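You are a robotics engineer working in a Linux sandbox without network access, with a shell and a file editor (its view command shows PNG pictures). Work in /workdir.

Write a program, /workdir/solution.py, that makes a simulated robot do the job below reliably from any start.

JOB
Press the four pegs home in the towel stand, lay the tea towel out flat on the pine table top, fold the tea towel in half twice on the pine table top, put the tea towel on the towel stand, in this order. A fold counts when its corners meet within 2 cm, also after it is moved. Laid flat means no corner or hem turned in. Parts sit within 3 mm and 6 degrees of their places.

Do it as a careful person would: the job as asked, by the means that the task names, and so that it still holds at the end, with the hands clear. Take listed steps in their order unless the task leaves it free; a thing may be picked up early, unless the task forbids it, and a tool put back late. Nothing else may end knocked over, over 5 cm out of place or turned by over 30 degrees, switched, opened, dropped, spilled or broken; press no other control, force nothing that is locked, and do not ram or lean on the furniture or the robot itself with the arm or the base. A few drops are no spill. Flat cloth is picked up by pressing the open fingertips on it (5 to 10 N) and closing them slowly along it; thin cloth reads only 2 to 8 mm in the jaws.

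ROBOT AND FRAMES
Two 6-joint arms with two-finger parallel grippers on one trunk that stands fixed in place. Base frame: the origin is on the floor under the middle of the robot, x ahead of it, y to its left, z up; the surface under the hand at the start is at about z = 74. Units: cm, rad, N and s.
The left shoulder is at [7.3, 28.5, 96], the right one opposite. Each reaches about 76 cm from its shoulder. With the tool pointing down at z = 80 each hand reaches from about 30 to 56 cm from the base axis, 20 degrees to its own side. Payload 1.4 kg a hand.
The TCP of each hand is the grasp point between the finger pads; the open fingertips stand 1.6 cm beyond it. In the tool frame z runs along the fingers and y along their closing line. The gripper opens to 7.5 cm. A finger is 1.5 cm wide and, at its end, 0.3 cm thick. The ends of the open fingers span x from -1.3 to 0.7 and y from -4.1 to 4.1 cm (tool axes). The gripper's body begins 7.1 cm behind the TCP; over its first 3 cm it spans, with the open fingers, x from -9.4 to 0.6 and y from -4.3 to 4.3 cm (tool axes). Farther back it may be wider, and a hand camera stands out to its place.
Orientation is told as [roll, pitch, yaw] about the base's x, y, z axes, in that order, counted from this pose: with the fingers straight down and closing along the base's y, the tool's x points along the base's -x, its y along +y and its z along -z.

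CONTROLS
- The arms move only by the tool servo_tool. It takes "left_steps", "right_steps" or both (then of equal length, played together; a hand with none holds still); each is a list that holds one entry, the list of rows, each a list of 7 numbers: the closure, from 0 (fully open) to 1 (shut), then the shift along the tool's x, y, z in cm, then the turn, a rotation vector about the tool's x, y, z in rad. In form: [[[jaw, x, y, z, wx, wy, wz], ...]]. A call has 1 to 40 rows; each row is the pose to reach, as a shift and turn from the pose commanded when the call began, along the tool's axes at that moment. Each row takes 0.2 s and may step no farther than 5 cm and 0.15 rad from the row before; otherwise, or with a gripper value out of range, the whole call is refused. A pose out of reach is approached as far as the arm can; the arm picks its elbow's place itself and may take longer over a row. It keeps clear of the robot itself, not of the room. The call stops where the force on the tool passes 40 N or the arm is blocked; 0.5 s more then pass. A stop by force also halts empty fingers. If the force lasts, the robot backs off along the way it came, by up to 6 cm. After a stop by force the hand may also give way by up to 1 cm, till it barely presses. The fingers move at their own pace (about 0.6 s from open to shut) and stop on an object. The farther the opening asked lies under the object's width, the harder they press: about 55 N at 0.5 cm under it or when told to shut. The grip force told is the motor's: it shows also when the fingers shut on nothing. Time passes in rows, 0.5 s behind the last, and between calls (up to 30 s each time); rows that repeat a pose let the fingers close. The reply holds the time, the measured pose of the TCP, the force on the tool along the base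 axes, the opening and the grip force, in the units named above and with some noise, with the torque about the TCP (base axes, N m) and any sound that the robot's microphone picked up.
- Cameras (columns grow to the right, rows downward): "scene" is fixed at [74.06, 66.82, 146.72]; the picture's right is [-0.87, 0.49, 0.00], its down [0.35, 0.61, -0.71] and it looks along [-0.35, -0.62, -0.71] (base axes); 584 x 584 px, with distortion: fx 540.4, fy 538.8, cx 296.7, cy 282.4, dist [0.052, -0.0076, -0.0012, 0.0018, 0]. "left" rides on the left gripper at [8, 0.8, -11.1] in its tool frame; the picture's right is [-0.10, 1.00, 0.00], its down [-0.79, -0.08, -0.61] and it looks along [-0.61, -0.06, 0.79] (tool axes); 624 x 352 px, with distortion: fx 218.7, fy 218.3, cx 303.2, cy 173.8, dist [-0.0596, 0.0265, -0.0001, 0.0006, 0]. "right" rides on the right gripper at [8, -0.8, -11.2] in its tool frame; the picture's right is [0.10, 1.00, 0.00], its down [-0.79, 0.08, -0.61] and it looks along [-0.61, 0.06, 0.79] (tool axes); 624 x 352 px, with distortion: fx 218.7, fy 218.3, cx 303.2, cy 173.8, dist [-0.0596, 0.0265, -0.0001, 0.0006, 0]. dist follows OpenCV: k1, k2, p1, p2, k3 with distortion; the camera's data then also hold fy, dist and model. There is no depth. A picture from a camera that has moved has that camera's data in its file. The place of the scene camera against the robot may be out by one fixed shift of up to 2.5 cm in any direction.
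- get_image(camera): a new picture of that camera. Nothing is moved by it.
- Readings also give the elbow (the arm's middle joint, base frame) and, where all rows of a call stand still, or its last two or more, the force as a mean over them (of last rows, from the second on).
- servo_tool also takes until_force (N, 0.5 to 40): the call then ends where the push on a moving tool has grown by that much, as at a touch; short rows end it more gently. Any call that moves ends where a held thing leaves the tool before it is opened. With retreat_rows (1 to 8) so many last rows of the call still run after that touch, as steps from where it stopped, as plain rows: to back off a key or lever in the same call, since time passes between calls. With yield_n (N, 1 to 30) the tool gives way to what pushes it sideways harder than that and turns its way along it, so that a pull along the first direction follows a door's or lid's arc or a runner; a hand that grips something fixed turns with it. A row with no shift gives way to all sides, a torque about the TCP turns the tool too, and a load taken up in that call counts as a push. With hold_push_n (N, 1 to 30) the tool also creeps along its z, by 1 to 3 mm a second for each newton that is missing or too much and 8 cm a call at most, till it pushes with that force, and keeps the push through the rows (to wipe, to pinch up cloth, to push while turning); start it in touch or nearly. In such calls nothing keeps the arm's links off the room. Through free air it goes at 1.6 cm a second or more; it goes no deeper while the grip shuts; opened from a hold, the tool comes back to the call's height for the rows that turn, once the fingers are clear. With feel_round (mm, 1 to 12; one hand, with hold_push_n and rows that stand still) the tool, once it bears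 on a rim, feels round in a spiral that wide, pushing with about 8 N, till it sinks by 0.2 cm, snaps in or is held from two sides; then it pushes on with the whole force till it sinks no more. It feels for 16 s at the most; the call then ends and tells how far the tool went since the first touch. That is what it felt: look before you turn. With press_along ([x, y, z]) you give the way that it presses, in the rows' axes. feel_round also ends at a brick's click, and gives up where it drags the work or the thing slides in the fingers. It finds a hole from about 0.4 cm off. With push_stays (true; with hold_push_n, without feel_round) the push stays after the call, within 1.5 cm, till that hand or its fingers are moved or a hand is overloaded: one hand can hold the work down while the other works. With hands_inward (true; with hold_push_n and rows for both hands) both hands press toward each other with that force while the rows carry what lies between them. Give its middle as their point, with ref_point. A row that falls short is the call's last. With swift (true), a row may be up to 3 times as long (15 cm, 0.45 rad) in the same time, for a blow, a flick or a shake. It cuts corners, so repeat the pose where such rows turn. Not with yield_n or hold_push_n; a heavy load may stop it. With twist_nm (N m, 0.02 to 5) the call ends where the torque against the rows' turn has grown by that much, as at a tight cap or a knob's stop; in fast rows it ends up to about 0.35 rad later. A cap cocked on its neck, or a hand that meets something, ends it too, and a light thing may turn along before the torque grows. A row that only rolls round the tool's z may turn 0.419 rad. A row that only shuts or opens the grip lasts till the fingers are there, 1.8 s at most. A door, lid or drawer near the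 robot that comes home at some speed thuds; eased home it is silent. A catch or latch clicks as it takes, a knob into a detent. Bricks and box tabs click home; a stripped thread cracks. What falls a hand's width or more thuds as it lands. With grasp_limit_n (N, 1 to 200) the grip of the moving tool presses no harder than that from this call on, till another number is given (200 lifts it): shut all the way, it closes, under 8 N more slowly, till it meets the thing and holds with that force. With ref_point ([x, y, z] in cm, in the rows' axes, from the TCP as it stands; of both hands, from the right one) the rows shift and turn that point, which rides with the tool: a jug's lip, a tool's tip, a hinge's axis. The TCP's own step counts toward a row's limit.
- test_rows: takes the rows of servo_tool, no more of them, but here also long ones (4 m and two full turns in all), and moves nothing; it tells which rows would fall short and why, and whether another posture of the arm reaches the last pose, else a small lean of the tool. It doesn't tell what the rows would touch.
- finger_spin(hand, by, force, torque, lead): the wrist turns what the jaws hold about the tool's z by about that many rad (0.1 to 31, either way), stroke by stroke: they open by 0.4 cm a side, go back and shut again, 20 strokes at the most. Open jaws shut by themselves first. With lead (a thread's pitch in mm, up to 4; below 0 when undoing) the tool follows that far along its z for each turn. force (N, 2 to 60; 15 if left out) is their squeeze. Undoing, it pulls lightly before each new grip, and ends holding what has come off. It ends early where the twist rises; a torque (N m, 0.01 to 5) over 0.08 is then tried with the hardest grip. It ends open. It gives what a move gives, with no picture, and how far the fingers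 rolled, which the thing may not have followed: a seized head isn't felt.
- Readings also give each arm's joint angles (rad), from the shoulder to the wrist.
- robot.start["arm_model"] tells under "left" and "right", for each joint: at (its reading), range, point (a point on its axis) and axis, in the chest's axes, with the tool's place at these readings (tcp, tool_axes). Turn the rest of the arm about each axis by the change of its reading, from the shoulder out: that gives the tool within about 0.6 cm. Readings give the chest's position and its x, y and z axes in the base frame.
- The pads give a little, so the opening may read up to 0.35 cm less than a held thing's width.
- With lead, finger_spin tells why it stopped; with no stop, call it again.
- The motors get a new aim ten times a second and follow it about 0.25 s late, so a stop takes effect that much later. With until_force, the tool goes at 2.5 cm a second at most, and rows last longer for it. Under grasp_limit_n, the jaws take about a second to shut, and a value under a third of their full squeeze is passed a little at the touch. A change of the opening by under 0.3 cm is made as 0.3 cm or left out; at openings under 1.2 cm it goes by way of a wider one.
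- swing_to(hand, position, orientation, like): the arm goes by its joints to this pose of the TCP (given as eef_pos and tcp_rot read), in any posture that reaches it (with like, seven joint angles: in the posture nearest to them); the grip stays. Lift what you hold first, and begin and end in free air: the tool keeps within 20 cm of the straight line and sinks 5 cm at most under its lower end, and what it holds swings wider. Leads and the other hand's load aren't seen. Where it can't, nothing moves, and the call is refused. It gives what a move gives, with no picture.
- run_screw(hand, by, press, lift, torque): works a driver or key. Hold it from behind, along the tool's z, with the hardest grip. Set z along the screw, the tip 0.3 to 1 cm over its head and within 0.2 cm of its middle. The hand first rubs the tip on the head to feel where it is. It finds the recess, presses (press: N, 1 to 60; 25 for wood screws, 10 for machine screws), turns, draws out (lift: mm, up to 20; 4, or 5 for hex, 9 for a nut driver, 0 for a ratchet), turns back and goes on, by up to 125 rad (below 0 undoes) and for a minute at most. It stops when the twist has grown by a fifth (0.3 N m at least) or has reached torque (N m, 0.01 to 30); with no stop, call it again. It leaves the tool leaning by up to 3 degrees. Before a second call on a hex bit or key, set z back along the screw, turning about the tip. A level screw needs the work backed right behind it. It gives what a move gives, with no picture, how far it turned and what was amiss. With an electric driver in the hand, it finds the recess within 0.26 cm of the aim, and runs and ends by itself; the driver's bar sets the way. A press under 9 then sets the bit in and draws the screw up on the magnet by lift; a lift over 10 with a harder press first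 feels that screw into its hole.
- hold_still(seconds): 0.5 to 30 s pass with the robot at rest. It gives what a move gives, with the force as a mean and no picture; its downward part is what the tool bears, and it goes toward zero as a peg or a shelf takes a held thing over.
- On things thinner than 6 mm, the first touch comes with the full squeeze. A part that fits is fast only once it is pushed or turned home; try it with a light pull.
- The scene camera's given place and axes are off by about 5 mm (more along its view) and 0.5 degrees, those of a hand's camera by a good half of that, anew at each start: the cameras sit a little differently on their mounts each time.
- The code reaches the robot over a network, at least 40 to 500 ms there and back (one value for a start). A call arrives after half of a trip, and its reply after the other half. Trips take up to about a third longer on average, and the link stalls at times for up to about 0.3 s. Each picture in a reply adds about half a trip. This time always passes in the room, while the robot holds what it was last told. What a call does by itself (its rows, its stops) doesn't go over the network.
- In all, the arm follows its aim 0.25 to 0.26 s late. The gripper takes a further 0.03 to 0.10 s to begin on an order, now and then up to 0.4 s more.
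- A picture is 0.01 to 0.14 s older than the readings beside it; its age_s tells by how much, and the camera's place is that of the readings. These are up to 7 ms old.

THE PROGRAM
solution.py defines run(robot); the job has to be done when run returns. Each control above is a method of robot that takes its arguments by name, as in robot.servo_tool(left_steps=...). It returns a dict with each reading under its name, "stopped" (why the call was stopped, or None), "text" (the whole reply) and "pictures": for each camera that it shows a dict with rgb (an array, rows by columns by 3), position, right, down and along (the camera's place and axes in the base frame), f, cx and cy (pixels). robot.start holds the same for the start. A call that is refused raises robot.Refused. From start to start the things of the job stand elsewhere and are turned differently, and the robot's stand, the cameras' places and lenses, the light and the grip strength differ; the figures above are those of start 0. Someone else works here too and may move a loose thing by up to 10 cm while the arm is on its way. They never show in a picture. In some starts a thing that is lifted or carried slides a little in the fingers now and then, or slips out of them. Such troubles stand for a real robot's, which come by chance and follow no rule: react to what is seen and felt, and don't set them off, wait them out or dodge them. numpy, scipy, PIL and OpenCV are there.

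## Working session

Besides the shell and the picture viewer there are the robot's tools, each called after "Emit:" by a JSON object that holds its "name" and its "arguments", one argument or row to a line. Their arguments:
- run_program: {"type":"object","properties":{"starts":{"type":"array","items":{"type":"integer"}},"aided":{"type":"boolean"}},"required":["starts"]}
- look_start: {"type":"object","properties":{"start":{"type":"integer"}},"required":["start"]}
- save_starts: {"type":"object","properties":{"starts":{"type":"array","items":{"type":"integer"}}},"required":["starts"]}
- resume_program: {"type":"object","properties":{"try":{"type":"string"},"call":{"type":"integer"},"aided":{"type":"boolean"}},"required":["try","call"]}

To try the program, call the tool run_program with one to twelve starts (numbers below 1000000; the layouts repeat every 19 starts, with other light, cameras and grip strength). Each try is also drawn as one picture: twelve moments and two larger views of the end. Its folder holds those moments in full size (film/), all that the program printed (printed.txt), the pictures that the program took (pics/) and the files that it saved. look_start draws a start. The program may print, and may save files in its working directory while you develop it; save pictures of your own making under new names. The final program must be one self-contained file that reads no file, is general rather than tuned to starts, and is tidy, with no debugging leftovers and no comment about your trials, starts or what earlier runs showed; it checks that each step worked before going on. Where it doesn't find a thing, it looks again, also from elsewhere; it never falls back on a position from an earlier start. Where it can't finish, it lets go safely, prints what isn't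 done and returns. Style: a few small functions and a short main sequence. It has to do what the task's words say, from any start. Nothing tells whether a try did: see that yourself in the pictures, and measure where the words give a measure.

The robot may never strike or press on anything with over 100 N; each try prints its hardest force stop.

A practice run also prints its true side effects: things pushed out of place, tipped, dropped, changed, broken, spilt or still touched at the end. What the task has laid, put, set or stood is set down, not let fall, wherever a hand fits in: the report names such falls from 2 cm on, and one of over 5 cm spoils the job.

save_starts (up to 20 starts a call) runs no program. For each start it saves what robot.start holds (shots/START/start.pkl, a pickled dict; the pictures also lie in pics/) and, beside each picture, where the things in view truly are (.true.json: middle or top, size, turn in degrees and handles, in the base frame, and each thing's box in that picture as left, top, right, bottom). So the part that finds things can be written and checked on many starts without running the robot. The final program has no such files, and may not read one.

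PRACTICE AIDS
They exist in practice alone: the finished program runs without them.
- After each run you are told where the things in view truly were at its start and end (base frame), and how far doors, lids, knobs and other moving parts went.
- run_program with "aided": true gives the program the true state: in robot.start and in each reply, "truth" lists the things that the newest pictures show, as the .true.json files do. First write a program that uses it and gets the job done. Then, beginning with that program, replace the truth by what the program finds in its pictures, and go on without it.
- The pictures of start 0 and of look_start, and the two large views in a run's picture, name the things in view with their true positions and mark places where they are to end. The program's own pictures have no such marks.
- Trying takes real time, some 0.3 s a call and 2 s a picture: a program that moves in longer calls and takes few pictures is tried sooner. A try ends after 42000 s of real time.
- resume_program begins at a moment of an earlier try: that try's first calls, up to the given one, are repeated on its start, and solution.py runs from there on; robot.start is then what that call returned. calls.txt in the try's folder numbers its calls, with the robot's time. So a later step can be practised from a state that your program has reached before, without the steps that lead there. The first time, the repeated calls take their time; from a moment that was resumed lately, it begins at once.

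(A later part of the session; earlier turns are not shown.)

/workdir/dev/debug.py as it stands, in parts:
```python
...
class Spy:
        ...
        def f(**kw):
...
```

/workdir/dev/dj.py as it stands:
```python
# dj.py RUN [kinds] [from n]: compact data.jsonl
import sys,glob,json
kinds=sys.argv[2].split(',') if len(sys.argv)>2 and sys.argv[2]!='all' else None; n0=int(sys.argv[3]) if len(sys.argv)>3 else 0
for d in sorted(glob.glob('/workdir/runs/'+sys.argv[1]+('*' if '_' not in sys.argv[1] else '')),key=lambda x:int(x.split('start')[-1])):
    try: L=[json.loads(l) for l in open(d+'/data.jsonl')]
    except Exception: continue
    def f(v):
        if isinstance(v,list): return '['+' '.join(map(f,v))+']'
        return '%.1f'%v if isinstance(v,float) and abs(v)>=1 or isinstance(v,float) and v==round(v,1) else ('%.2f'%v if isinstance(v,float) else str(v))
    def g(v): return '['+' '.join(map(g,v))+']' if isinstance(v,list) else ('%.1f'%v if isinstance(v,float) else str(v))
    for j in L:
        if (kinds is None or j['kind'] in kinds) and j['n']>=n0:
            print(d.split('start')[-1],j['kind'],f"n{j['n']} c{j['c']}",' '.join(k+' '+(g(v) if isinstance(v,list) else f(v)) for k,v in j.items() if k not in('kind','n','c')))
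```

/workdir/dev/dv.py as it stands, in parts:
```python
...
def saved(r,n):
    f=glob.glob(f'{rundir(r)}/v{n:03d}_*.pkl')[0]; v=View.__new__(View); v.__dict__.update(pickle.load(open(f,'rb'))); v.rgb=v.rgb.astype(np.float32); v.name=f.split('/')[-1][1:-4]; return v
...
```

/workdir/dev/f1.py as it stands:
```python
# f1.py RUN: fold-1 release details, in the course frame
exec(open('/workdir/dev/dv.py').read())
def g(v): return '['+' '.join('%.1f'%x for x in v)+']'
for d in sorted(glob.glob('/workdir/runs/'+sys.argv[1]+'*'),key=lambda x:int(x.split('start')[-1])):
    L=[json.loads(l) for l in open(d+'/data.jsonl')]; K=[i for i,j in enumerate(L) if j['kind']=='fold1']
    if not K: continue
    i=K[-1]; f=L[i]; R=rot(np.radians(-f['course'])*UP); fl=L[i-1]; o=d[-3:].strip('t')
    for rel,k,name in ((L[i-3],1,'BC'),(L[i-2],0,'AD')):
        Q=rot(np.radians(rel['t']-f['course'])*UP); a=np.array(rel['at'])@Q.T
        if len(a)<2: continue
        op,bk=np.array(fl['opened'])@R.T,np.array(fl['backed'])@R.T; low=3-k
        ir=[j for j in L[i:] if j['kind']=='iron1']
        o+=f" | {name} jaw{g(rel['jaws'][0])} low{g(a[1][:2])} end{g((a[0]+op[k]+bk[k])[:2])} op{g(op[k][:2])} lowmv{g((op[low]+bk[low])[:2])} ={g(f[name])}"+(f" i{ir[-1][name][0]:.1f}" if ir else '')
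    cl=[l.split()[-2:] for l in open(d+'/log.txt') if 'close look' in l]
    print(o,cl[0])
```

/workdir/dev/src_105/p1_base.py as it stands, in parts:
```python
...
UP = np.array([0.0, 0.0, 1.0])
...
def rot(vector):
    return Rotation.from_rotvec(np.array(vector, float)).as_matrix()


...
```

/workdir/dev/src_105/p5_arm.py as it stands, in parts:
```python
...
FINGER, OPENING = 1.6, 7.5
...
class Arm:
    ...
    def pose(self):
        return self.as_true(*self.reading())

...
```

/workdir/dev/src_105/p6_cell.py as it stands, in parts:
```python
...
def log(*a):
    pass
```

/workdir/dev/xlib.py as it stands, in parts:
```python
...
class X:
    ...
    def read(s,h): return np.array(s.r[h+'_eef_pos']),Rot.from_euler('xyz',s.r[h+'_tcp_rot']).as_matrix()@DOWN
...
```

```bash
cd /workdir; python3 dev/dj.py 106 fold1,iron1 | cut -c1-150; python3 dev/f1.py 106; grep -h -E "RETRY|Trouble|peg seen" runs/106_start110/log.txt runs/106_start99/log.txt runs/106_start104/log.txt | cut -c1-220
```

```text
95 fold1 n116 c458 AD [0.7 -0.4 0.6] BC [1.0 0.3 1.1] D [28.9 -9.9 0.1] course 69.4
95 iron1 n117 c481 AD [0.2 -0.3 0.5] BC [2.1 0.1 1.0] top 2.0
96 fold1 n118 c459 AD [0.6 -0.5 1.0] BC [1.5 0.2 1.0] D [30.9 -7.3 0.1] course 71.8
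96 iron1 n119 c482 AD [0.2 -0.4 0.7] BC [2.8 -0.0 0.8] top 1.4
96 iron1 n153 c616 AD [-0.1 -0.4 0.2] BC [6.1 -24.3 -0.8] top 7.2 rimz [1.0 0.7 2.3 2.0]
97 fold1 n116 c453 AD [1.0 -0.1 0.9] BC [-0.0 0.1 0.4] D [28.7 -8.6 0.1] course 70.5
97 iron1 n117 c476 AD [-0.5 -0.2 0.3] BC [0.0 0.0 0.4] top 1.6
98 fold1 n114 c454 AD [-1.7 -1.5 0.4] BC [0.6 -0.3 0.4] D [30.4 -8.0 0.1] course 72.0
98 iron1 n115 c477 AD [-2.0 -1.5 0.4] BC [0.6 -0.2 0.4] top 1.9
99 fold1 n141 c559 AD [0.9 -0.4 0.4] BC [-0.2 0.1 0.2] D [29.6 -10.1 0.1] course 71.7
99 iron1 n142 c582 AD [0.4 -0.3 0.4] BC [-0.2 0.2 0.2] top 1.7
100 fold1 n118 c467 AD [0.3 -0.2 0.8] BC [0.7 0.5 0.2] D [29.4 -7.4 0.1] course 71.3
100 iron1 n119 c490 AD [0.0 -0.1 0.7] BC [1.8 0.3 0.2] top 2.0
101 fold1 n119 c473 AD [0.3 -0.3 0.4] BC [0.2 0.2 0.3] D [29.6 -8.0 0.1] course 70.5
101 iron1 n120 c496 AD [-0.2 -0.4 0.4] BC [0.2 0.2 0.3] top 1.7
103 fold1 n118 c468 AD [0.5 -0.5 0.8] BC [1.0 0.0 0.2] D [29.4 -8.9 0.1] course 71.0
103 iron1 n119 c491 AD [0.1 -0.3 0.8] BC [2.5 0.1 0.2] top 1.8
104 fold1 n141 c550 AD [0.3 -0.2 0.6] BC [0.9 0.1 1.0] D [29.3 -6.9 0.1] course 69.4
104 iron1 n142 c573 AD [-0.1 -0.2 0.6] BC [1.6 0.2 0.8] top 2.0
106 fold1 n117 c454 AD [0.2 -0.1 0.6] BC [0.2 0.3 0.3] D [29.8 -7.6 0.1] course 70.8
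106 iron1 n118 c477 AD [-0.0 0.1 0.2] BC [1.1 0.3 0.3] top 2.3
95 | BC jaw[0.1 -0.0 -1.1] low[-1.5 -0.8] end[-0.7 -0.2] op[0.1 -0.6] lowmv[-0.2 0.3] =[1.0 0.3 1.1] i2.1 | AD jaw[0.8 0.1 -0.7] low[-1.6 1.8] end[-1.1 1.6] op[-0.9 0.3] lowmv[-0.2 0.2] =[0.7 -0.4 0.6] i0.2 ['-0.69', '-0.31']
96 | BC jaw[-0.1 0.3 -0.8] low[-1.7 -0.6] end[-0.2 -0.4] op[0.1 -0.7] lowmv[0.0 0.0] =[1.5 0.2 1.0] i6.1 | AD jaw[1.2 0.6 -1.2] low[-2.4 2.1] end[-1.7 1.6] op[-1.2 0.4] lowmv[0.1 0.0] =[0.6 -0.5 1.0] i-0.1 ['-0.33', '-0.15']
97 | BC jaw[0.4 0.3 -1.9] low[-1.8 -0.7] end[-1.8 -0.6] op[-0.1 -0.4] lowmv[0.0 0.0] =[-0.0 0.1 0.4] i0.0 | AD jaw[0.4 -0.2 -1.3] low[-2.9 1.7] end[-1.9 1.6] op[-1.2 0.2] lowmv[0.0 0.0] =[1.0 -0.1 0.9] i-0.5 ['0.58', '0.03']
98 | BC jaw[-0.1 0.2 -0.9] low[-3.3 -0.2] end[-2.7 -0.5] op[-0.1 0.1] lowmv[0.0 0.0] =[0.6 -0.3 0.4] i0.6 | AD jaw[-0.5 0.1 -1.4] low[-2.9 1.7] end[-4.6 0.1] op[-3.6 -1.6] lowmv[0.0 -0.1] =[-1.7 -1.5 0.4] i-2.0 ['-0.82', '-0.1']
99 | BC jaw[0.1 -0.1 -1.9] low[-1.4 -1.3] end[-1.7 -1.1] op[0.1 -0.8] lowmv[-0.0 0.1] =[-0.2 0.1 0.2] i-0.2 | AD jaw[0.1 0.4 -1.4] low[-2.9 1.5] end[-2.0 1.2] op[-1.3 0.1] lowmv[-0.0 0.1] =[0.9 -0.4 0.4] i0.4 ['-0.45', '0.23']
100 | BC jaw[0.2 0.2 -1.6] low[-2.1 -1.0] end[-1.4 -0.5] op[-0.1 -0.6] lowmv[0.0 0.0] =[0.7 0.5 0.2] i1.8 | AD jaw[0.7 0.2 -1.3] low[-2.3 1.8] end[-2.0 1.6] op[-1.0 0.3] lowmv[0.0 0.0] =[0.3 -0.2 0.8] i0.0 ['-0.59', '0.17']
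101 | BC jaw[0.3 0.3 -1.5] low[-1.6 -0.6] end[-1.5 -0.4] op[-0.1 -0.5] lowmv[0.0 0.0] =[0.2 0.2 0.3] i0.2 | AD jaw[-0.0 0.2 -1.7] low[-2.8 1.4] end[-2.5 1.1] op[-1.1 0.0] lowmv[0.0 0.0] =[0.3 -0.3 0.4] i-0.2 ['-0.34', '0.22']
103 | BC jaw[0.5 0.3 -1.4] low[-2.9 -0.3] end[-1.8 -0.2] op[-0.3 -0.2] lowmv[0.1 0.1] =[1.0 0.0 0.2] i2.5 | AD jaw[0.9 0.1 -1.6] low[-2.6 2.3] end[-2.2 1.8] op[-1.6 -0.0] lowmv[0.0 0.0] =[0.5 -0.5 0.8] i0.1 ['-0.96', '0.21']
104 | BC jaw[0.0 0.1 -0.9] low[-1.4 -0.3] end[-0.4 -0.3] op[0.0 -0.4] lowmv[0.0 0.0] =[0.9 0.1 1.0] i1.6 | AD jaw[1.1 0.3 -1.0] low[-1.9 1.8] end[-1.6 1.6] op[-1.3 0.0] lowmv[0.0 0.0] =[0.3 -0.2 0.6] i-0.1 ['-0.09', '-0.51']
106 | BC jaw[0.2 0.1 -1.6] low[-1.6 -0.9] end[-1.4 -0.6] op[-0.3 -0.3] lowmv[0.0 0.0] =[0.2 0.3 0.3] i1.1 | AD jaw[0.0 -0.0 -1.2] low[-2.0 1.6] end[-1.7 1.4] op[-0.7 0.4] lowmv[0.0 -0.1] =[0.2 -0.1 0.6] i-0.0 ['-1.84', '0.04']
  44.3 c27 p9 peg seen 0.28 0.33 5 [true [36.9, -24.3, 77.4] tilt 0 inhand [-0.1, 0.3, 5.2] tohole ]
  72.6 c45 p13 peg seen 0.42 0.49 46 [true [40.3, -3.8, 77.0] tilt 0 inhand [3.6, -0.1, 3.4] tohole ]
 146.1 c87 p23 RETRY the peg did not go into its hole
 176.3 c106 p28 peg seen 0.09 0.48 46 [true [40.4, -4.5, 77.0] tilt 0 inhand [3.6, -0.1, 3.5] tohole ]
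 252.4 c153 p41 peg seen 0.1 0.31 5 [true [36.9, -29.5, 77.4] tilt 0 inhand [-0.3, 0.3, 5.1] tohole ]
 277.3 c168 p44 RETRY the peg is no longer where it was
 305.1 c184 p48 RETRY the peg is no longer where it was
 332.6 c200 p52 RETRY the peg is no longer where it was
 360.6 c216 p56 RETRY the peg is no longer where it was
    raise Trouble("the peg is no longer where it was")
<run_path>.Trouble: the peg is no longer where it was
  35.2 c27 p9 peg seen 0.32 0.23 5 [true [36.8, -26.1, 77.4] tilt 0 inhand [0.2, 0.2, 5.4] tohole ]
  57.0 c43 p12 RETRY the peg is no longer where it was
  80.2 c59 p16 RETRY the peg is no longer where it was
 105.8 c78 p21 peg seen 0.54 -0.07 10 [true [40.2, -4.2, 77.0] tilt 0 inhand [0.7, 0.3, 5.3] tohole ]
 159.2 c121 p32 peg seen 0.29 0.32 5 [true [37.2, -31.3, 77.4] tilt 0 inhand [0.1, 0.1, 5.2] tohole ]
 183.0 c139 p36 peg seen 0.28 -0.35 40 [true [40.2, -4.2, 77.0] tilt 0 inhand [3.2, 0.1, 3.9] tohole ]
 240.4 c183 p47 peg seen 0.45 0.41 5 [true [36.4, -20.9, 77.4] tilt 0 inhand [0.3, 0.2, 5.3] tohole ]
 260.6 c198 p50 RETRY the peg is no longer where it was
 283.6 c214 p54 RETRY the peg is no longer where it was
 308.7 c233 p59 peg seen 0.41 -0.08 10 [true [40.2, -4.1, 77.0] tilt 0 inhand [0.9, 0.3, 5.2] tohole ]
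 361.4 c279 p71 peg seen 0.28 0.18 5 [true [37.5, -36.5, 77.4] tilt 0 inhand [-0.1, 0.2, 5.2] tohole ]
 385.6 c297 p75 peg seen 0.43 -0.4 28 [true [40.1, -4.1, 77.0] tilt 0 inhand [2.5, 0.1, 4.4] tohole ]
  38.0 c27 p9 peg seen 0.29 0.38 5 [true [37.9, -29.3, 77.4] tilt 0 inhand [0.6, 0.3, 5.1] tohole ]
  62.1 c45 p13 peg seen 0.87 -0.91 34 [true [39.9, -4.0, 77.0] tilt 0 inhand [2.9, 0.7, 3.6] tohole ]
 133.7 c95 p27 RETRY the peg did not go into its hole
 159.7 c114 p32 peg seen 0.42 -0.86 34 [true [40.3, -3.4, 77.0] tilt 0 inhand [3.5, 0.8, 3.7] tohole ]
 215.5 c156 p43 peg seen 0.47 0.28 5 [true [37.8, -24.1, 77.4] tilt 0 inhand [0.1, 0.3, 5.2] tohole ]
 238.9 c174 p47 peg seen 0.96 -1.0 10 [true [39.9, -4.0, 77.0] tilt 0 inhand [1.5, 0.7, 4.9] tohole ]
 297.0 c220 p59 peg seen 0.31 0.23 5 [true [38.1, -39.7, 77.4] tilt 0 inhand [-0.1, 0.4, 5.2] tohole ]
 321.6 c238 p63 peg seen 1.07 -0.96 24 [true [39.9, -4.0, 77.0] tilt 0 inhand [2.4, 0.7, 4.1] tohole ]
 376.8 c282 p75 peg seen 0.45 0.18 5 [true [38.0, -34.5, 77.4] tilt 0 inhand [0.3, 0.3, 5.2] tohole ]
 401.4 c300 p79 peg seen 0.95 -0.98 10 [true [39.9, -4.0, 77.0] tilt 0 inhand [1.4, 0.9, 4.8] tohole ]
```

```bash
cd /workdir; cat dev/sc.py dev/stack.py dev/dv.py; python3 dev/stack.py "sc 106_start95:116,106_start95:117,106_start103:118,106_start103:119 400 26 50,-6,74" "sc 106_start97:116,106_start97:117,106_start96:118,106_start96:119 400 26 50,-6,74"
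```

```text
# sc.py RUN:n,RUN:n size half [x,y,z]: scene crops about a place
exec(open('/workdir/dev/dv.py').read())
size=int(sys.argv[2]); half=float(sys.argv[3]); o=np.array(list(map(float,sys.argv[4].split(',')))) if len(sys.argv)>4 else np.array([48,-3,76.]); T=[]
for x in sys.argv[1].split(','):
    r,n=x.split(':'); v=saved(r,int(n)); p=v.project(o); k=half/norm(o-v.eye)*v.focal[0]
    uv=[v.project(np.array(t['own_corners'])) for t in v.truth or [] if t['name']=='tea towel']
    T.append(tile2(v,uv,r[-2:]+':'+v.name[:5],size,(p[0],p[1],k)))
show(T,min(len(T),1200//size))
import cv2,numpy as np,sys,subprocess,shlex
ims=[]
for a in sys.argv[1:]:
    a=shlex.split(a); s='sh'
    if a[0] in ('top','near','zoom','cv','sc','zc'): s=a.pop(0)
    if subprocess.run(['python3',f'/workdir/dev/{s}.py']+a,stderr=subprocess.DEVNULL).returncode==0: ims.append(cv2.imread('/workdir/view/a.png'))
ims=ims or [np.zeros((20,20,3),np.uint8)]
W=max(i.shape[1] for i in ims); cv2.imwrite('/workdir/view/a.png',np.vstack([np.pad(i,((0,0),(0,W-i.shape[1]),(0,0))) for i in ims]))
import sys,glob,pickle,time
for f in sorted(glob.glob('/workdir/src/p*.py')): exec(compile(open(f).read(),f,'exec'))
np.set_printoptions(precision=2,suppress=True,linewidth=200)
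def tile(view,outs,label='',size=200,pad=25):
    uv=np.concatenate([view.project(o) for o in outs]); c=(uv.min(0)+uv.max(0))/2; r=max((uv.max(0)-uv.min(0)).max()/2+pad,20); k=size/(2*r)
    M=np.array([[k,0,size/2-k*c[0]],[0,k,size/2-k*c[1]]]); im=cv2.warpAffine(view.rgb.astype(np.uint8),M,(size,size),flags=cv2.INTER_CUBIC)
    for p in uv: cv2.circle(im,tuple(np.round((M@np.r_[p,1])*16).astype(int).tolist()),12,(0,255,0),-1,cv2.LINE_AA,4)
    cv2.putText(im,label,(3,13),0,0.42,(0,90,255),1,cv2.LINE_AA); return im
def show(T,n=6,name='a'):
    T=list(T)
    while len(T)%n: T.append(T[0]*0)
    cv2.imwrite(f'/workdir/view/{name}.png',np.vstack([np.hstack(T[i:i+n]) for i in range(0,len(T),n)])[...,::-1])
import json
def shot(s):
    d=pickle.load(open(f'/workdir/shots/{s}/start.pkl','rb')); t=json.load(open(f'/workdir/shots/{s}/pics/000_scene.true.json'))['things']; return d,t
LAST={}
def note(v,o,m,x): LAST.update(v=v,o=o,m=m,x=x)
def rundir(r): return sorted(glob.glob('/workdir/runs/'+r+'*'))[-1] if '_' not in r else '/workdir/runs/'+r
def saved(r,n):
    f=glob.glob(f'{rundir(r)}/v{n:03d}_*.pkl')[0]; v=View.__new__(View); v.__dict__.update(pickle.load(open(f,'rb'))); v.rgb=v.rgb.astype(np.float32); v.name=f.split('/')[-1][1:-4]; return v
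def tile2(v,uvs,label,size,box=None,pad=20):
    uv=np.concatenate(uvs) if uvs else np.zeros((0,2))
    if box is None: c=(uv.min(0)+uv.max(0))/2; r=max((uv.max(0)-uv.min(0)).max()/2+pad,20)
    else: c=np.array(box[:2]); r=box[2]
    k=size/(2*r); M=np.array([[k,0,size/2-k*c[0]],[0,k,size/2-k*c[1]]]); im=cv2.warpAffine(v.rgb.astype(np.uint8),M,(size,size),flags=cv2.INTER_CUBIC)
    for p in uv: cv2.circle(im,tuple(np.round((M@np.r_[p,1])*16).astype(int).tolist()),10,(0,255,0),-1,cv2.LINE_AA,4)
    cv2.putText(im,label,(3,13),0,0.42,(0,90,255),1,cv2.LINE_AA); return im
```

View /workdir/view/a.png

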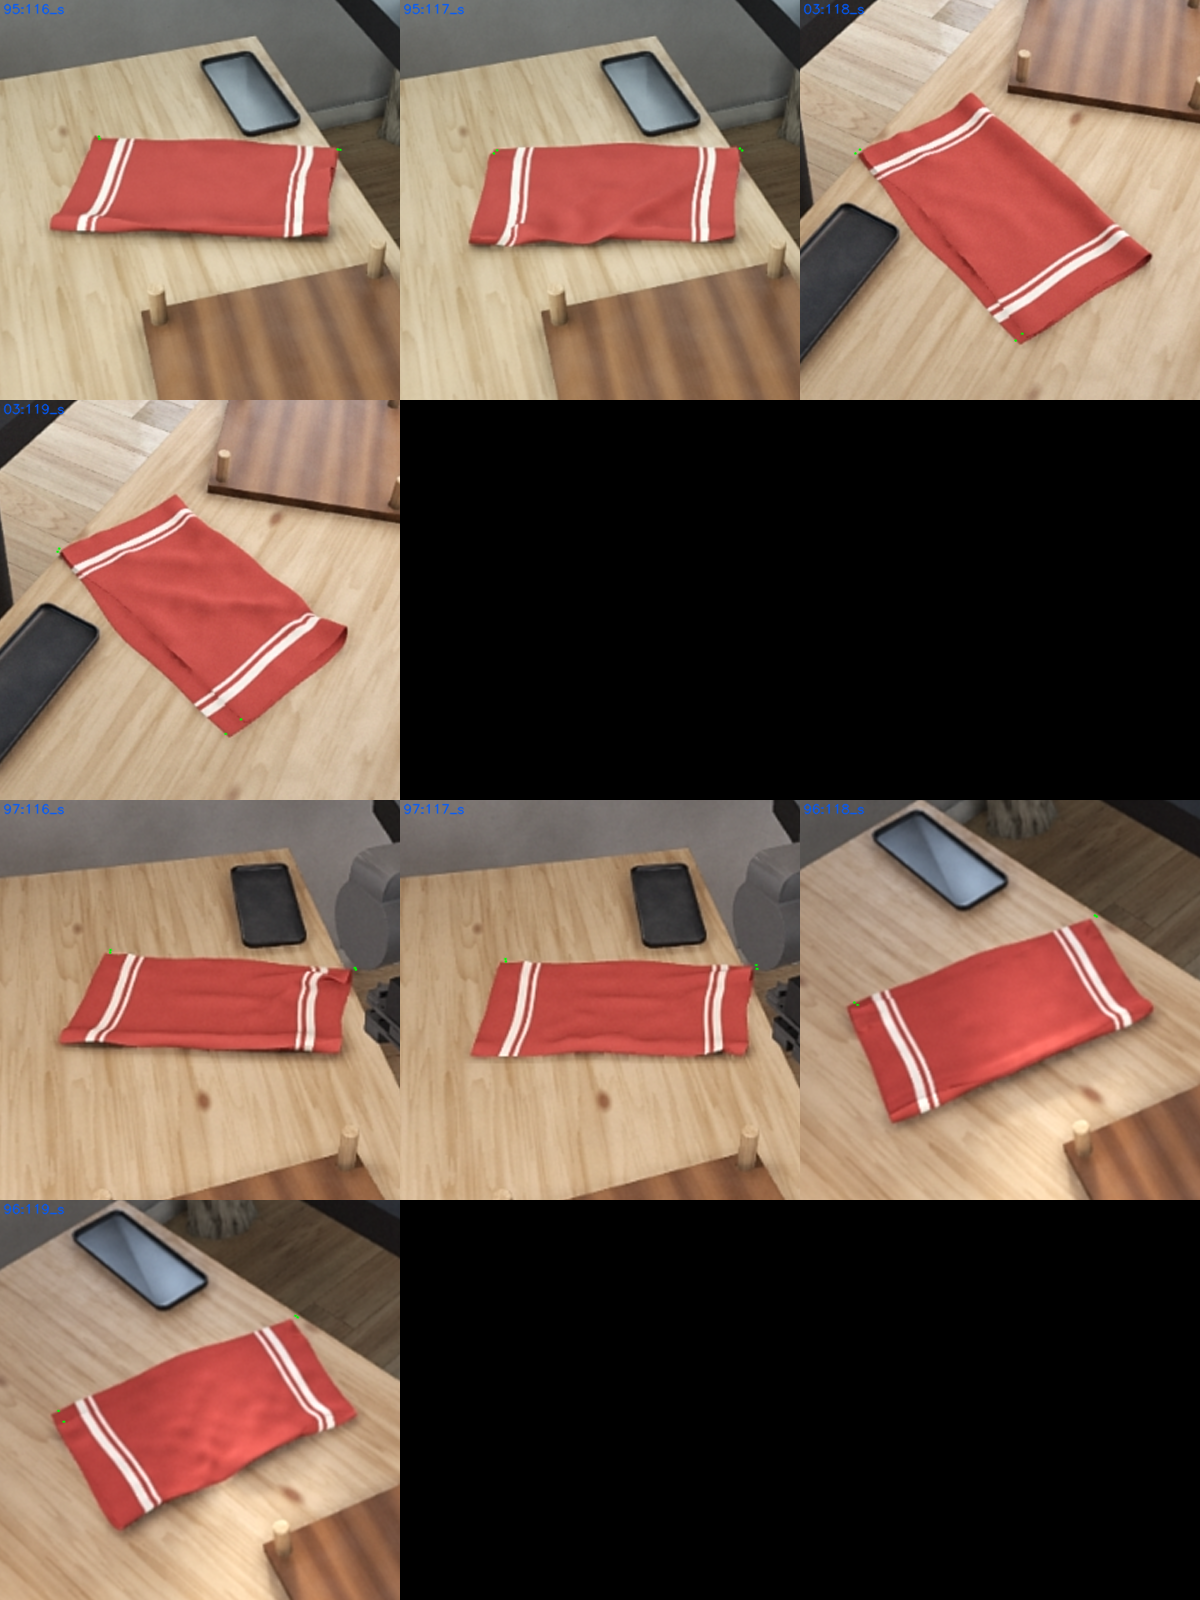

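```bash
cd /workdir; cat > dev/f2.py <<'EOF'
# f2.py RUN: where the pair A/D and the stack come apart
exec(open('/workdir/dev/dv.py').read())
def g(v): return '['+' '.join('%.1f'%x for x in v)+']'
for d in sorted(sum([glob.glob('/workdir/runs/'+r+'*') for r in sys.argv[1].split(',')],[]),key=lambda x:int(x.split('start')[-1])):
    L=[json.loads(l) for l in open(d+'/data.jsonl')]; K=[i for i,j in enumerate(L) if j['kind']=='fold2']
    if not K: continue
    i=K[-1]; f=L[i]; R=rot(np.radians(-f['course'])*UP); o=d.split('start')[-1]
    i1=[k for k in range(i) if L[k]['kind']=='iron1'][-1]; ad=L[i1]['AD']
    o+=' AD0'+g([-ad[1],ad[0]])
    for j in L[i1:i+1]:
        if j['kind']=='slide': w=np.array(j['went'])@R.T; o+=' slide'+g(np.array(j['asked'][0]))+g((w[0]-w[3])[:2])
        if j['kind']=='face' and len(j['at'])==2 and len(j['jaws'])==2: a=np.array(j['at']); q=np.array(j['jaws']); o+=' at'+g(a[0])+g(a[1])+' jaws'+g(q[0])+g(q[1])
        if j['kind']=='release' and j['side']=='right' and len(j['jaws'])==4: q=np.array(j['jaws']); o+=' rel'+g(q[0])+g(q[3])
        if j['kind']=='flop': a=np.array(j['opened'])@R.T; b=np.array(j['backed'])@R.T; o+=' op'+g(a[0][:2])+g(a[3][:2])+' bk'+g(b[0][:2])+g(b[3][:2])
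    m=np.array(f['miss']); print(o,'A-D',g((m[0]-m[3])[:2]))
EOF
python3 dev/f2.py 105,106
```

```text
83 AD0[0.1 -0.4] slide[-1.8 -0.0][-0.2 0.0] at[-2.4 -1.0 -0.1][-2.1 -0.6 -0.7] jaws[0.6 0.3 -2.3][0.4 0.4 -1.5] rel[0.6 0.3 -2.3][0.4 0.3 -1.5] op[-0.8 -0.2][-1.0 -0.1] bk[-0.5 -0.2][-0.4 -0.1] A-D [-0.2 -0.6]
84 AD0[-0.1 0.1] slide[-1.4 -0.0][0.0 0.0] at[-2.1 -1.2 0.2][-2.0 -1.3 -0.3] jaws[1.0 0.2 -2.4][1.0 0.3 -1.8] rel[1.0 0.1 -2.4][1.0 0.1 -1.8] op[-0.6 -0.3][-0.7 -0.1] bk[-0.8 -0.4][-0.7 -0.3] A-D [-0.2 -0.4]
85 AD0[0.2 -0.5] slide[-2.4 -0.0][-0.1 -0.0] at[-2.2 -0.4 -0.2][-1.9 0.1 -0.9] jaws[-0.2 0.3 -2.5][0.1 0.4 -1.5] rel[-0.3 0.3 -2.4][0.1 0.4 -1.4] op[-0.6 -1.1][-0.8 -0.5] bk[-0.7 -0.4][-0.7 -0.3] A-D [-0.3 -0.5]
86 AD0[0.0 -0.1] slide[-1.0 -0.0][0.1 0.0] at[-2.5 -1.5 0.2][-2.4 -1.2 -0.4] jaws[1.4 0.3 -2.6][1.0 0.4 -1.7] rel[1.4 0.2 -2.6][0.9 0.3 -1.8] op[-0.3 -0.7][-0.7 0.0] bk[-0.5 -0.1][-0.7 -0.2] A-D [0.3 -1.3]
87 AD0[-0.2 0.0] slide[-1.7 -0.0][0.0 0.0] at[-2.6 -1.3 0.0][-2.4 -1.4 -0.3] jaws[1.3 0.1 -2.5][1.3 0.2 -1.9] rel[1.4 -0.1 -2.6][1.5 0.1 -1.9] op[-0.7 -0.2][-0.8 -0.0] bk[-0.9 -0.4][-0.8 -0.4] A-D [-0.2 -0.3]
88 AD0[0.4 -1.0] slide[-2.4 -0.0][0.0 0.0] at[-2.3 -0.5 0.3][-2.3 0.7 -0.1] jaws[0.2 0.0 -2.5][-0.8 0.1 -2.0] rel[0.1 -0.0 -2.5][-1.1 0.1 -2.0] op[-0.5 -0.8][-0.8 -1.0] bk[-0.6 -0.2][-0.8 -0.2] A-D [0.4 -1.0]
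90 AD0[-0.0 0.6] slide[-1.2 -0.0][-0.0 0.1] at[-2.4 -1.0 0.5][-2.5 -1.7 -0.3] jaws[0.8 0.5 -2.5][1.6 0.5 -1.8] rel[0.8 0.3 -2.5][1.7 0.3 -1.7] op[-1.0 -0.2][-1.2 -0.2] bk[-0.6 -0.4][-0.7 -0.3] A-D [-0.3 0.5]
92 AD0[-1.5 -0.6] slide[-2.8 -0.0][0.4 0.3] at[-2.1 -0.3 0.1][-0.6 0.4 -1.4] jaws[0.1 0.3 -2.4][-0.5 0.4 0.1] rel[-0.1 0.3 -2.4][-0.6 0.4 0.1] op[-0.6 -0.4][-1.1 0.4] bk[-0.2 -0.1][0.0 0.0] A-D [-0.9 -1.8]
93 AD0[-0.3 1.1] slide[-1.4 -0.0][-0.0 0.1] at[-2.5 0.2 0.4][-2.4 -0.9 -0.4] jaws[-0.5 0.2 -2.5][0.6 0.3 -1.9] rel[-0.4 0.1 -2.5][0.7 0.2 -1.8] op[-0.8 -0.0][-0.8 -0.1] bk[-0.7 -0.7][-0.9 -0.5] A-D [-0.4 0.8]
94 AD0[0.4 -0.2] slide[-2.7 -0.0][0.0 -0.1] at[-2.3 -0.6 0.5][-2.4 0.3 -0.4] jaws[0.7 -0.0 -2.7][-0.4 0.1 -2.0] rel[0.7 -0.1 -2.6][-0.4 0.1 -2.0] op[-0.5 -0.7][-0.7 -0.2] bk[-0.7 -0.3][-0.9 -0.3] A-D [0.4 -1.7]
95 AD0[0.3 0.2] slide[-1.1 -0.0][-0.1 -0.1] at[-2.0 -0.8 0.5][-2.5 -0.8 -0.2] jaws[0.6 0.1 -2.4][0.5 0.2 -2.3] rel[0.7 -0.1 -2.4][0.5 0.1 -2.2] op[-0.5 -0.1][-0.6 -0.3] bk[-0.8 -0.4][-1.0 -0.3] A-D [0.4 0.0]
96 AD0[0.4 0.2] slide[-3.9 -0.0][-0.1 -0.1] at[-1.9 -1.1 0.5][-2.4 -1.2 -0.2] jaws[0.5 0.3 -2.1][0.6 0.3 -2.0] rel[0.5 0.2 -2.1][0.7 0.3 -1.9] op[-0.4 -0.3][-0.7 -0.1] bk[-0.6 -0.3][-0.8 -0.3] A-D [0.5 -0.0]
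97 AD0[0.2 -0.5] slide[-1.9 -0.0][0.0 -0.4] at[-2.3 -1.7 -0.3][-2.3 -0.6 -0.7] jaws[1.6 0.3 -2.8][0.1 0.3 -2.1] rel[1.7 0.3 -2.7][0.1 0.3 -2.1] op[-0.8 -0.2][-0.8 -0.2] bk[-0.7 -0.4][-0.9 -0.4] A-D [0.5 -1.6]
98 AD0[1.5 -2.0] slide[-3.7 -0.0][-0.1 -0.4] at[-2.3 -1.2 -0.2][-2.9 2.1 -0.6] jaws[0.4 0.1 -2.7][-2.1 5.5 1.7] op[-0.9 -0.5][0.1 -0.1] bk[-1.1 -0.3][0.0 0.0] A-D [-14.5 -13.3]
99 AD0[0.3 0.4] slide[-1.7 -0.0][-0.1 -0.0] at[-1.8 -1.0 0.3][-2.0 0.4 -0.1] jaws[0.5 -0.0 -2.0][-0.8 0.1 -1.7] rel[0.7 -0.1 -1.9][-0.7 -0.0 -1.6] op[-0.8 -0.2][-0.7 -0.1] bk[-0.8 -0.2][-0.7 -0.3] A-D [0.2 -1.3]
100 AD0[0.1 0.0] slide[-1.9 -0.0][-0.1 -0.0] at[-2.3 -0.7 0.4][-2.3 -0.6 -0.3] jaws[0.3 0.1 -2.4][0.2 0.2 -1.9] rel[0.3 0.0 -2.4][0.2 0.1 -1.9] op[-0.9 -0.2][-0.9 -0.2] bk[-0.8 -0.4][-0.7 -0.3] A-D [-0.2 -0.3]
101 AD0[0.4 -0.2] slide[-2.3 -0.0][0.0 -0.1] at[-2.3 -1.2 0.0][-2.4 0.0 -0.4] jaws[1.0 0.1 -2.5][-0.4 0.3 -1.9] rel[1.0 0.1 -2.5][-0.3 0.2 -1.8] op[-0.8 -0.7][-0.8 -0.4] bk[-0.8 -0.2][-0.9 -0.3] A-D [0.2 -1.5]
103 AD0[0.3 0.1] slide[-2.2 -0.0][0.0 0.0] at[-1.8 -1.2 0.7][-2.0 -1.1 0.0] jaws[0.6 0.1 -2.0][0.6 0.2 -1.8] rel[0.7 0.1 -1.9][0.7 0.2 -1.9] op[-0.5 -0.5][-0.7 -0.2] bk[-0.4 -0.2][-0.8 -0.2] A-D [0.6 -0.2]
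104 AD0[0.2 -0.1] slide[-2.3 -0.0][-0.1 -0.1] at[-2.8 -0.9 0.2][-2.7 -0.7 -0.6] jaws[-0.5 0.3 -3.2][-0.2 0.4 -1.9] rel[-0.5 0.1 -3.3][-0.1 0.3 -1.9] op[-0.5 -0.9][-0.8 -0.3] bk[-1.2 -0.6][-0.8 -0.3] A-D [-0.7 -0.7]
106 AD0[-0.1 -0.0] slide[-2.6 -0.0][0.0 -0.1] at[-2.1 -0.3 0.1][-1.9 -0.1 -0.3] jaws[-0.1 0.2 -2.1][-0.2 0.3 -1.3] rel[-0.1 0.0 -2.1][-0.2 0.1 -1.4] op[-1.0 -0.1][-1.0 -0.0] bk[-0.8 -0.4][-0.7 -0.3] A-D [-0.4 -0.4]
```

```bash
cd /workdir; cat dev/zc.py dev/cv.py; python3 dev/stack.py "zc 106_start97:116,:117,106_start99:141,:142,106_start101:119,:120 200 9 0" "zc 106_start97:118,:120,106_start99:143,:145,106_start101:121,:123 200 9 0" "zc 106_start100:118,:119,:120,106_start103:118,:119,:120 200 9 0"
```

```text
# zc.py RUN:n,... size half k : crop about true corner k
exec(open('/workdir/dev/dv.py').read())
size=int(sys.argv[2]); half=float(sys.argv[3]); T=[]
for x in sys.argv[1].split(','):
    r,n=x.split(':'); r=r or last; last=r; v=saved(r,int(n)); t=[t for t in v.truth or [] if t['name']=='tea towel']
    if t: o=np.array(t[0]['own_corners'][int(sys.argv[4])])
    p=v.project(o); k=half/norm(o-v.eye)*v.focal[0]
    T.append(tile2(v,[p[None]],r[-2:]+':'+v.name[:5],size,(p[0],p[1],k)))
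show(T,min(len(T),1200//size))
# cv.py RUN ns size [radius]: corner looks, rectified about the corner (x up, y left); green truth, blue found
exec(open('/workdir/dev/dv.py').read())
size=int(sys.argv[3]); rad=float(sys.argv[4]) if len(sys.argv)>4 else 7; T=[]
items=[(r,int(n)) for r in sys.argv[1].split(',') for n in sys.argv[2].split(',')] if sys.argv[2]!='-' else [(x.split(':')[0],int(x.split(':')[1])) for x in sys.argv[1].split(',')]
for r,n in items:
    v=saved(r,n); J=[json.loads(l) for l in open(rundir(r)+'/data.jsonl')]; j=[x for x in J if x['n']==n and x['kind']=='corner']
    c=np.array([t for t in v.truth if t['name']=='tea towel'][0]['own_corners'])
    if j and j[0]['found']: o=np.array(j[0]['found']+[74.])
    else: o=at(c[norm(c-v.pose[0]).argmin()],74)
    s=np.linspace(rad,-rad,size); G=o+np.stack([s[:,None]+0*s,s[None]+0*s[:,None],0*s[None]*s[:,None]],-1)
    im=np.nan_to_num(sample(v.rgb,v.project(G))).astype(np.uint8); hid=np.nan_to_num(sample(v.hidden.astype(np.float32),v.project(G)))>0.5; im[hid]=im[hid]//2
    px=lambda p:tuple(int(x) for x in ((rad-(p-o)[1::-1])/2/rad*size*16))
    for k in range(4): cv2.circle(im,px(v.slide(c[k],74)),30,(0,255,0),-1,cv2.LINE_AA,4); cv2.putText(im,'ABCD'[k],tuple(x//16+3 for x in px(v.slide(c[k],74))),0,0.35,(0,200,0))
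    if j and j[0]['found']: cv2.circle(im,px(o),30,(0,60,255),-1,cv2.LINE_AA,4)
    cv2.putText(im,r[-4:]+':'+v.name[:5],(3,13),0,0.42,(0,90,255),1,cv2.LINE_AA); T.append(im)
show(T,min(len(T),1200//size))
```

View /workdir/view/a.png

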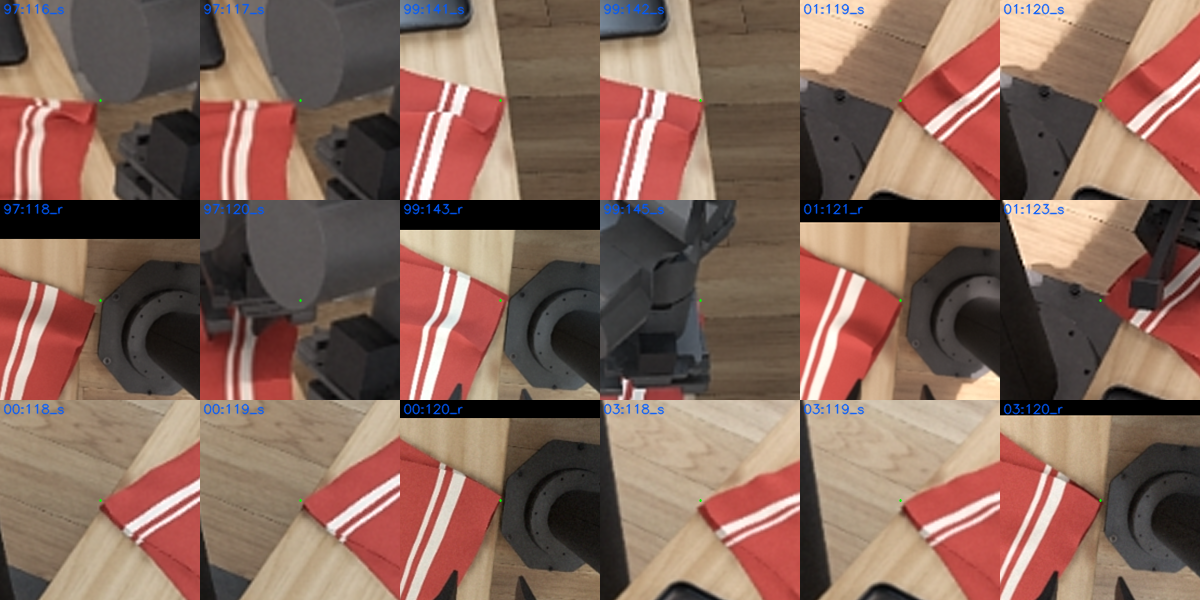

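```bash
cd /workdir; ls runs/106_start99 | grep -E "v1(3[0-9]|4[01])" | tr '\n' ' '; python3 dev/stack.py "zc 106_start97:113,106_start99:138,106_start101:116,106_start100:115,106_start103:115,106_start106:114 200 9 0" "zc 106_start97:114,106_start99:139,106_start101:117,106_start100:116,106_start103:116,106_start106:115 200 9 0" "zc 106_start97:115,106_start99:140,106_start101:118,106_start100:117,106_start103:117,106_start106:116 200 9 0"; python3 dev/dj.py 106 release | grep "left which AD" | cut -c1-200
```

```text
v130_scene.pkl v131_left.pkl v132_left.pkl v133_right.pkl v134_left.pkl v135_right.pkl v136_right.pkl v137_right.pkl v138_left.pkl v139_right.pkl v140_scene.pkl v141_scene.pkl 95 release n113 c448 side left which AD jaws [[0.8 0.1 -0.7] [0.1 -2.9 0.3]] at [[-0.2 0.8 2.5] [-2.4 0.1 0.1]] h 1.8 miss [0.1 -0.1 0.0] t 23 lean 31
96 release n115 c449 side left which AD jaws [[1.2 0.6 -1.2] [-0.3 -3.6 -0.2]] at [[-0.1 1.2 3.1] [-3.2 -0.3 0.1]] h 1.8 miss [0.0 0.0 -0.0] t 26 lean 31
97 release n113 c443 side left which AD jaws [[0.4 -0.2 -1.3] [-0.9 -3.6 -0.2]] at [[-0.8 0.4 2.8] [-3.2 -0.9 0.1]] h 1.8 miss [0.1 -0.1 -0.0] t 24 lean 31
98 release n111 c444 side left which AD jaws [[-0.5 0.1 -1.4] [-0.9 -3.6 -0.2]] at [[-0.6 -0.5 3.1] [-3.2 -0.9 0.1]] h 1.8 miss [0.0 -0.1 0.0] t 26 lean 31
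99 release n138 c549 side left which AD jaws [[0.1 0.4 -1.4] [-1.1 -3.6 -0.0]] at [[-0.3 0.1 3.3] [-3.1 -1.0 0.1]] h 1.9 miss [0.1 -0.1 0.1] t 26 lean 31
100 release n115 c457 side left which AD jaws [[0.7 0.2 -1.3] [-0.5 -3.4 -0.0]] at [[-0.5 0.7 3.0] [-2.9 -0.4 0.1]] h 1.8 miss [0.2 -0.0 -0.0] t 26 lean 30
101 release n116 c463 side left which AD jaws [[-0.0 0.2 -1.7] [-1.1 -3.4 -0.1]] at [[-0.7 -0.0 3.3] [-3.0 -1.0 0.1]] h 1.8 miss [0.1 0.2 -0.1] t 25 lean 30
103 release n115 c458 side left which AD jaws [[0.9 0.1 -1.6] [-0.3 -3.9 -0.3]] at [[-0.7 0.9 3.2] [-3.5 -0.3 0.1]] h 1.8 miss [-0.0 -0.1 0.0] t 24 lean 31
104 release n138 c540 side left which AD jaws [[1.1 0.3 -1.0] [-0.1 -3.1 0.1]] at [[-0.2 1.1 2.7] [-2.6 -0.1 0.1]] h 1.7 miss [0.2 -0.0 -0.1] t 24 lean 31
106 release n114 c444 side left which AD jaws [[0.0 -0.0 -1.2] [-0.3 -3.0 0.2]] at [[-0.6 0.0 2.8] [-2.5 -0.3 0.1]] h 1.8 miss [0.2 0.0 -0.0] t 24 lean 31
```

View /workdir/view/a.png

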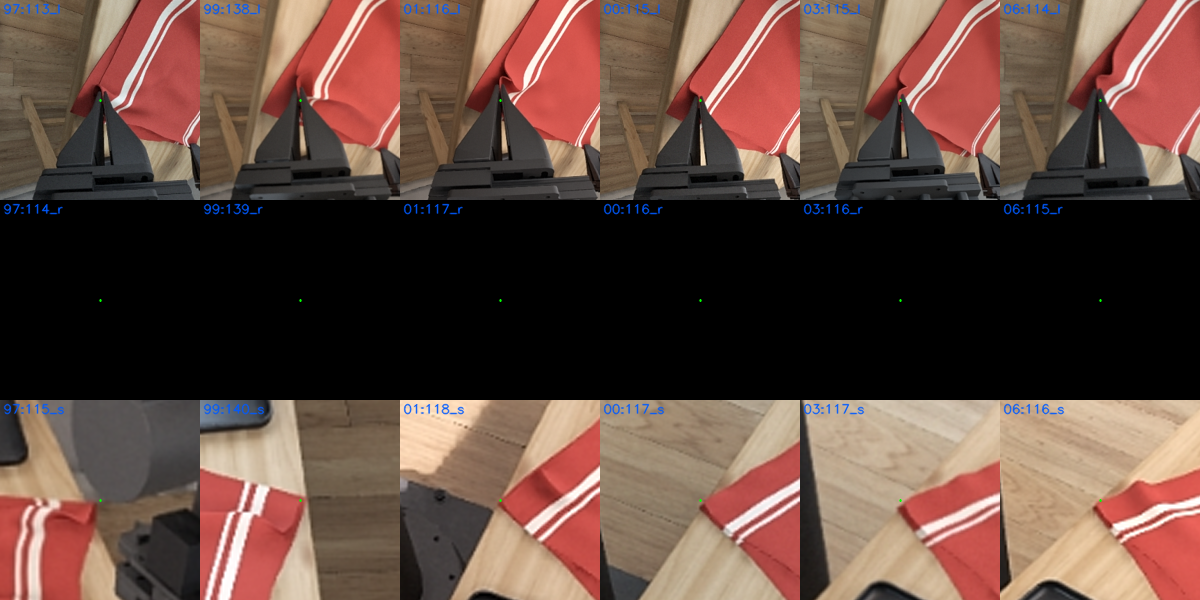

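```bash
cd /workdir; cat > /tmp/a.py <<'EOF'
exec(open('/workdir/dev/dv.py').read())
import re
def g(v): return '['+' '.join('%.1f'%x for x in v)+']'
for d in sorted(glob.glob('/workdir/runs/106*')+glob.glob('/workdir/runs/105*'),key=lambda x:int(x.split('start')[-1])):
    L=[json.loads(l) for l in open(d+'/data.jsonl')]; K=[i for i,j in enumerate(L) if j['kind']=='fold1']
    if not K: continue
    i=K[-1]; f=L[i]; r=d.split('/')[-1]; spot=np.array(eval(re.findall(r'room (\[.*?\])',open(d+'/log.txt').read())[0])); R=rot(np.radians(-f['course'])*UP)
    n=f['n']; o=r[-3:]
    for k in range(n-7,n-2):
        v=saved(r,k)
        if not hasattr(v,'pose'): continue
        c=np.array([t for t in v.truth if t['name']=='tea towel'][0]['own_corners']); tip=v.pose[0]+FINGER*v.pose[1][:,2]; left='left' in v.name
        o+=f" {'L' if left else 'R'}"+g(R@(tip-c[3 if left else 2]))
        if k==n-7: o+=' D-spot'+g((R@(c[3]-spot))[:2])
    print(o)
EOF
python3 /tmp/a.py; python3 dev/dj.py 106_start102 corner,slide,face,reach | tail -8 | cut -c1-200; tail -12 runs/106_start102/log.txt | head -4
```

```text
t83 L[13.1 -0.6 11.5] D-spot[-0.5 -0.1] R[11.6 4.9 11.2] R[3.3 0.9 2.4] R[1.9 1.1 1.6] L[2.2 -1.5 1.7]
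t84 L[13.6 -0.6 11.6] D-spot[-0.8 0.2] R[12.3 4.9 11.8] R[3.6 0.9 2.3] R[2.3 1.2 1.5] L[2.6 -1.6 1.7]
t85 L[14.2 -1.8 11.4] D-spot[-0.2 -0.1] R[13.7 3.6 10.9] R[3.3 1.8 2.2] R[2.8 1.3 1.6] L[1.7 -1.3 1.7]
t86 L[11.6 -1.3 11.5] D-spot[0.3 1.1] R[12.4 4.2 11.8] R[3.9 0.5 2.1] R[2.1 0.8 1.9] L[2.0 -1.9 1.7]
t87 L[14.7 -2.4 11.6] D-spot[-0.7 0.1] R[16.6 3.0 11.9] R[3.7 0.4 2.3] R[1.5 0.6 1.6] L[2.5 -1.1 1.8]
t88 L[13.3 -1.6 11.5] D-spot[0.3 0.0] R[14.3 3.8 11.4] R[3.9 1.3 2.4] R[3.5 0.7 1.7] L[1.7 -1.5 1.7]
t89 L[9.6 3.3 11.6] D-spot[0.4 -2.7] R[13.7 5.2 11.6] R[2.7 1.9 2.2] R[2.4 1.4 1.5] L[2.0 1.6 1.7]
t90 L[13.7 -0.9 11.4] D-spot[-0.7 0.3] R[11.9 4.6 11.6] R[3.4 0.7 1.6] R[2.4 0.9 1.6] L[2.7 -1.7 1.8]
t92 L[10.7 0.1 11.4] D-spot[0.7 -2.3] R[13.9 4.2 11.4] R[3.7 1.8 2.4] R[1.7 1.6 1.6] L[1.9 -0.1 1.8]
t93 L[14.8 -2.5 11.6] D-spot[0.1 0.3] R[16.1 2.9 12.0] R[2.8 1.0 2.3] R[1.9 0.9 1.6] L[2.9 -1.6 1.8]
t94 L[13.6 -1.6 11.6] D-spot[-0.4 -0.1] R[14.9 3.8 11.2] R[2.8 1.5 2.2] R[2.6 0.9 1.7] L[2.0 -1.3 1.7]
t95 L[12.4 -2.0 11.4] D-spot[-0.1 0.6] R[13.2 3.4 11.5] R[3.1 0.8 2.2] R[1.5 0.8 1.6] L[1.6 -1.8 1.7]
t96 L[10.8 -2.2 11.5] D-spot[0.5 -1.2] R[10.6 3.6 11.6] R[2.6 0.6 2.2] R[1.7 0.6 1.6] L[2.4 -2.1 1.7]
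t97 L[11.3 -0.8 11.5] D-spot[-0.2 0.4] R[9.6 4.8 11.6] R[2.7 0.5 2.1] R[1.8 0.7 1.5] L[2.9 -1.7 1.7]
t98 L[11.4 -2.1 11.5] D-spot[-0.1 -1.2] R[11.3 3.0 11.9] R[3.9 0.6 2.6] R[3.3 0.2 1.6] L[2.9 -1.7 1.7]
t99 L[11.2 -1.0 11.5] D-spot[-1.0 -0.5] R[9.1 4.7 11.9] R[3.2 1.1 2.2] R[1.4 1.3 1.6] L[2.9 -1.5 1.8]
100 L[11.5 -1.9 11.6] D-spot[0.3 0.3] R[10.8 3.7 11.7] R[3.4 1.0 2.2] R[2.1 1.0 1.6] L[2.3 -1.8 1.7]
101 L[10.0 -1.4 11.5] D-spot[-0.5 -0.3] R[9.4 4.1 11.3] R[2.8 0.4 1.9] R[1.6 0.6 1.7] L[2.8 -1.4 1.7]
103 L[10.7 -1.2 11.5] D-spot[-0.8 -0.2] R[9.6 4.4 11.4] R[3.9 0.3 2.0] R[2.9 0.3 1.9] L[2.6 -2.3 1.7]
104 L[12.2 -2.3 11.5] D-spot[0.4 0.6] R[12.1 3.1 11.9] R[2.6 1.0 2.2] R[1.4 0.3 1.7] L[1.9 -1.8 1.6]
106 L[11.7 -2.3 11.6] D-spot[-0.3 -0.5] R[12.9 3.0 11.4] R[4.3 1.2 2.4] R[1.6 0.9 1.8] L[2.0 -1.6 1.7]
102 corner n82 c322 which A inward -42 found [29.8 -0.6] true [[-1.5 -1.5 0.1]]
102 slide n84 c329 asked [[-2.5 -0.0]] went [[-0.7 -2.0 -3.0] [0.0 0.0 0.0] [-0.4 1.5 0.0] [-2.2 2.0 0.0]] tray [36.9 -31.3]
102 corner n85 c333 which A inward -68 found [26.2 -2.1] true [[0.3 -0.4 -1.7]]
102 slide n87 c342 asked [[1.1 0.0]] went [[-0.3 0.0 0.4] [0.0 0.0 0.0] [-0.1 0.1 0.0] [-0.1 0.1 0.0]] tray [36.9 -31.3]
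102 corner n88 c346 which A inward -39 found [25.6 -2.4] true [[0.1 -0.1 -1.6]]
102 slide n90 c355 asked [[1.8 0.0]] went [[0.2 0.2 0.1] [0.0 0.0 0.1] [0.0 0.0 0.0] [0.0 0.0 0.0]] tray [36.9 -31.3]
102 corner n91 c359 which A inward -25 found [25.6 -2.5] true [[0.2 0.2 -1.6]]
102 face n93 c378 side left w 0.0 jaws [[0.6 -6.0 1.7]] at [[-3.3 0.9 -1.6]] lean 31
  File "solution.py", line 1001, in grip_at_edge
    return at(scoop(arm, lip, (lip - corner) @ way(inward), inward, side) - corner, 0), diagonal
              ~~~~~^^^^^^^^^^^^^^^^^^^^^^^^^^^^^^^^^^^^^^^^^^^^^^^^^^^^^^
  File "solution.py", line 1374, in scoop
```

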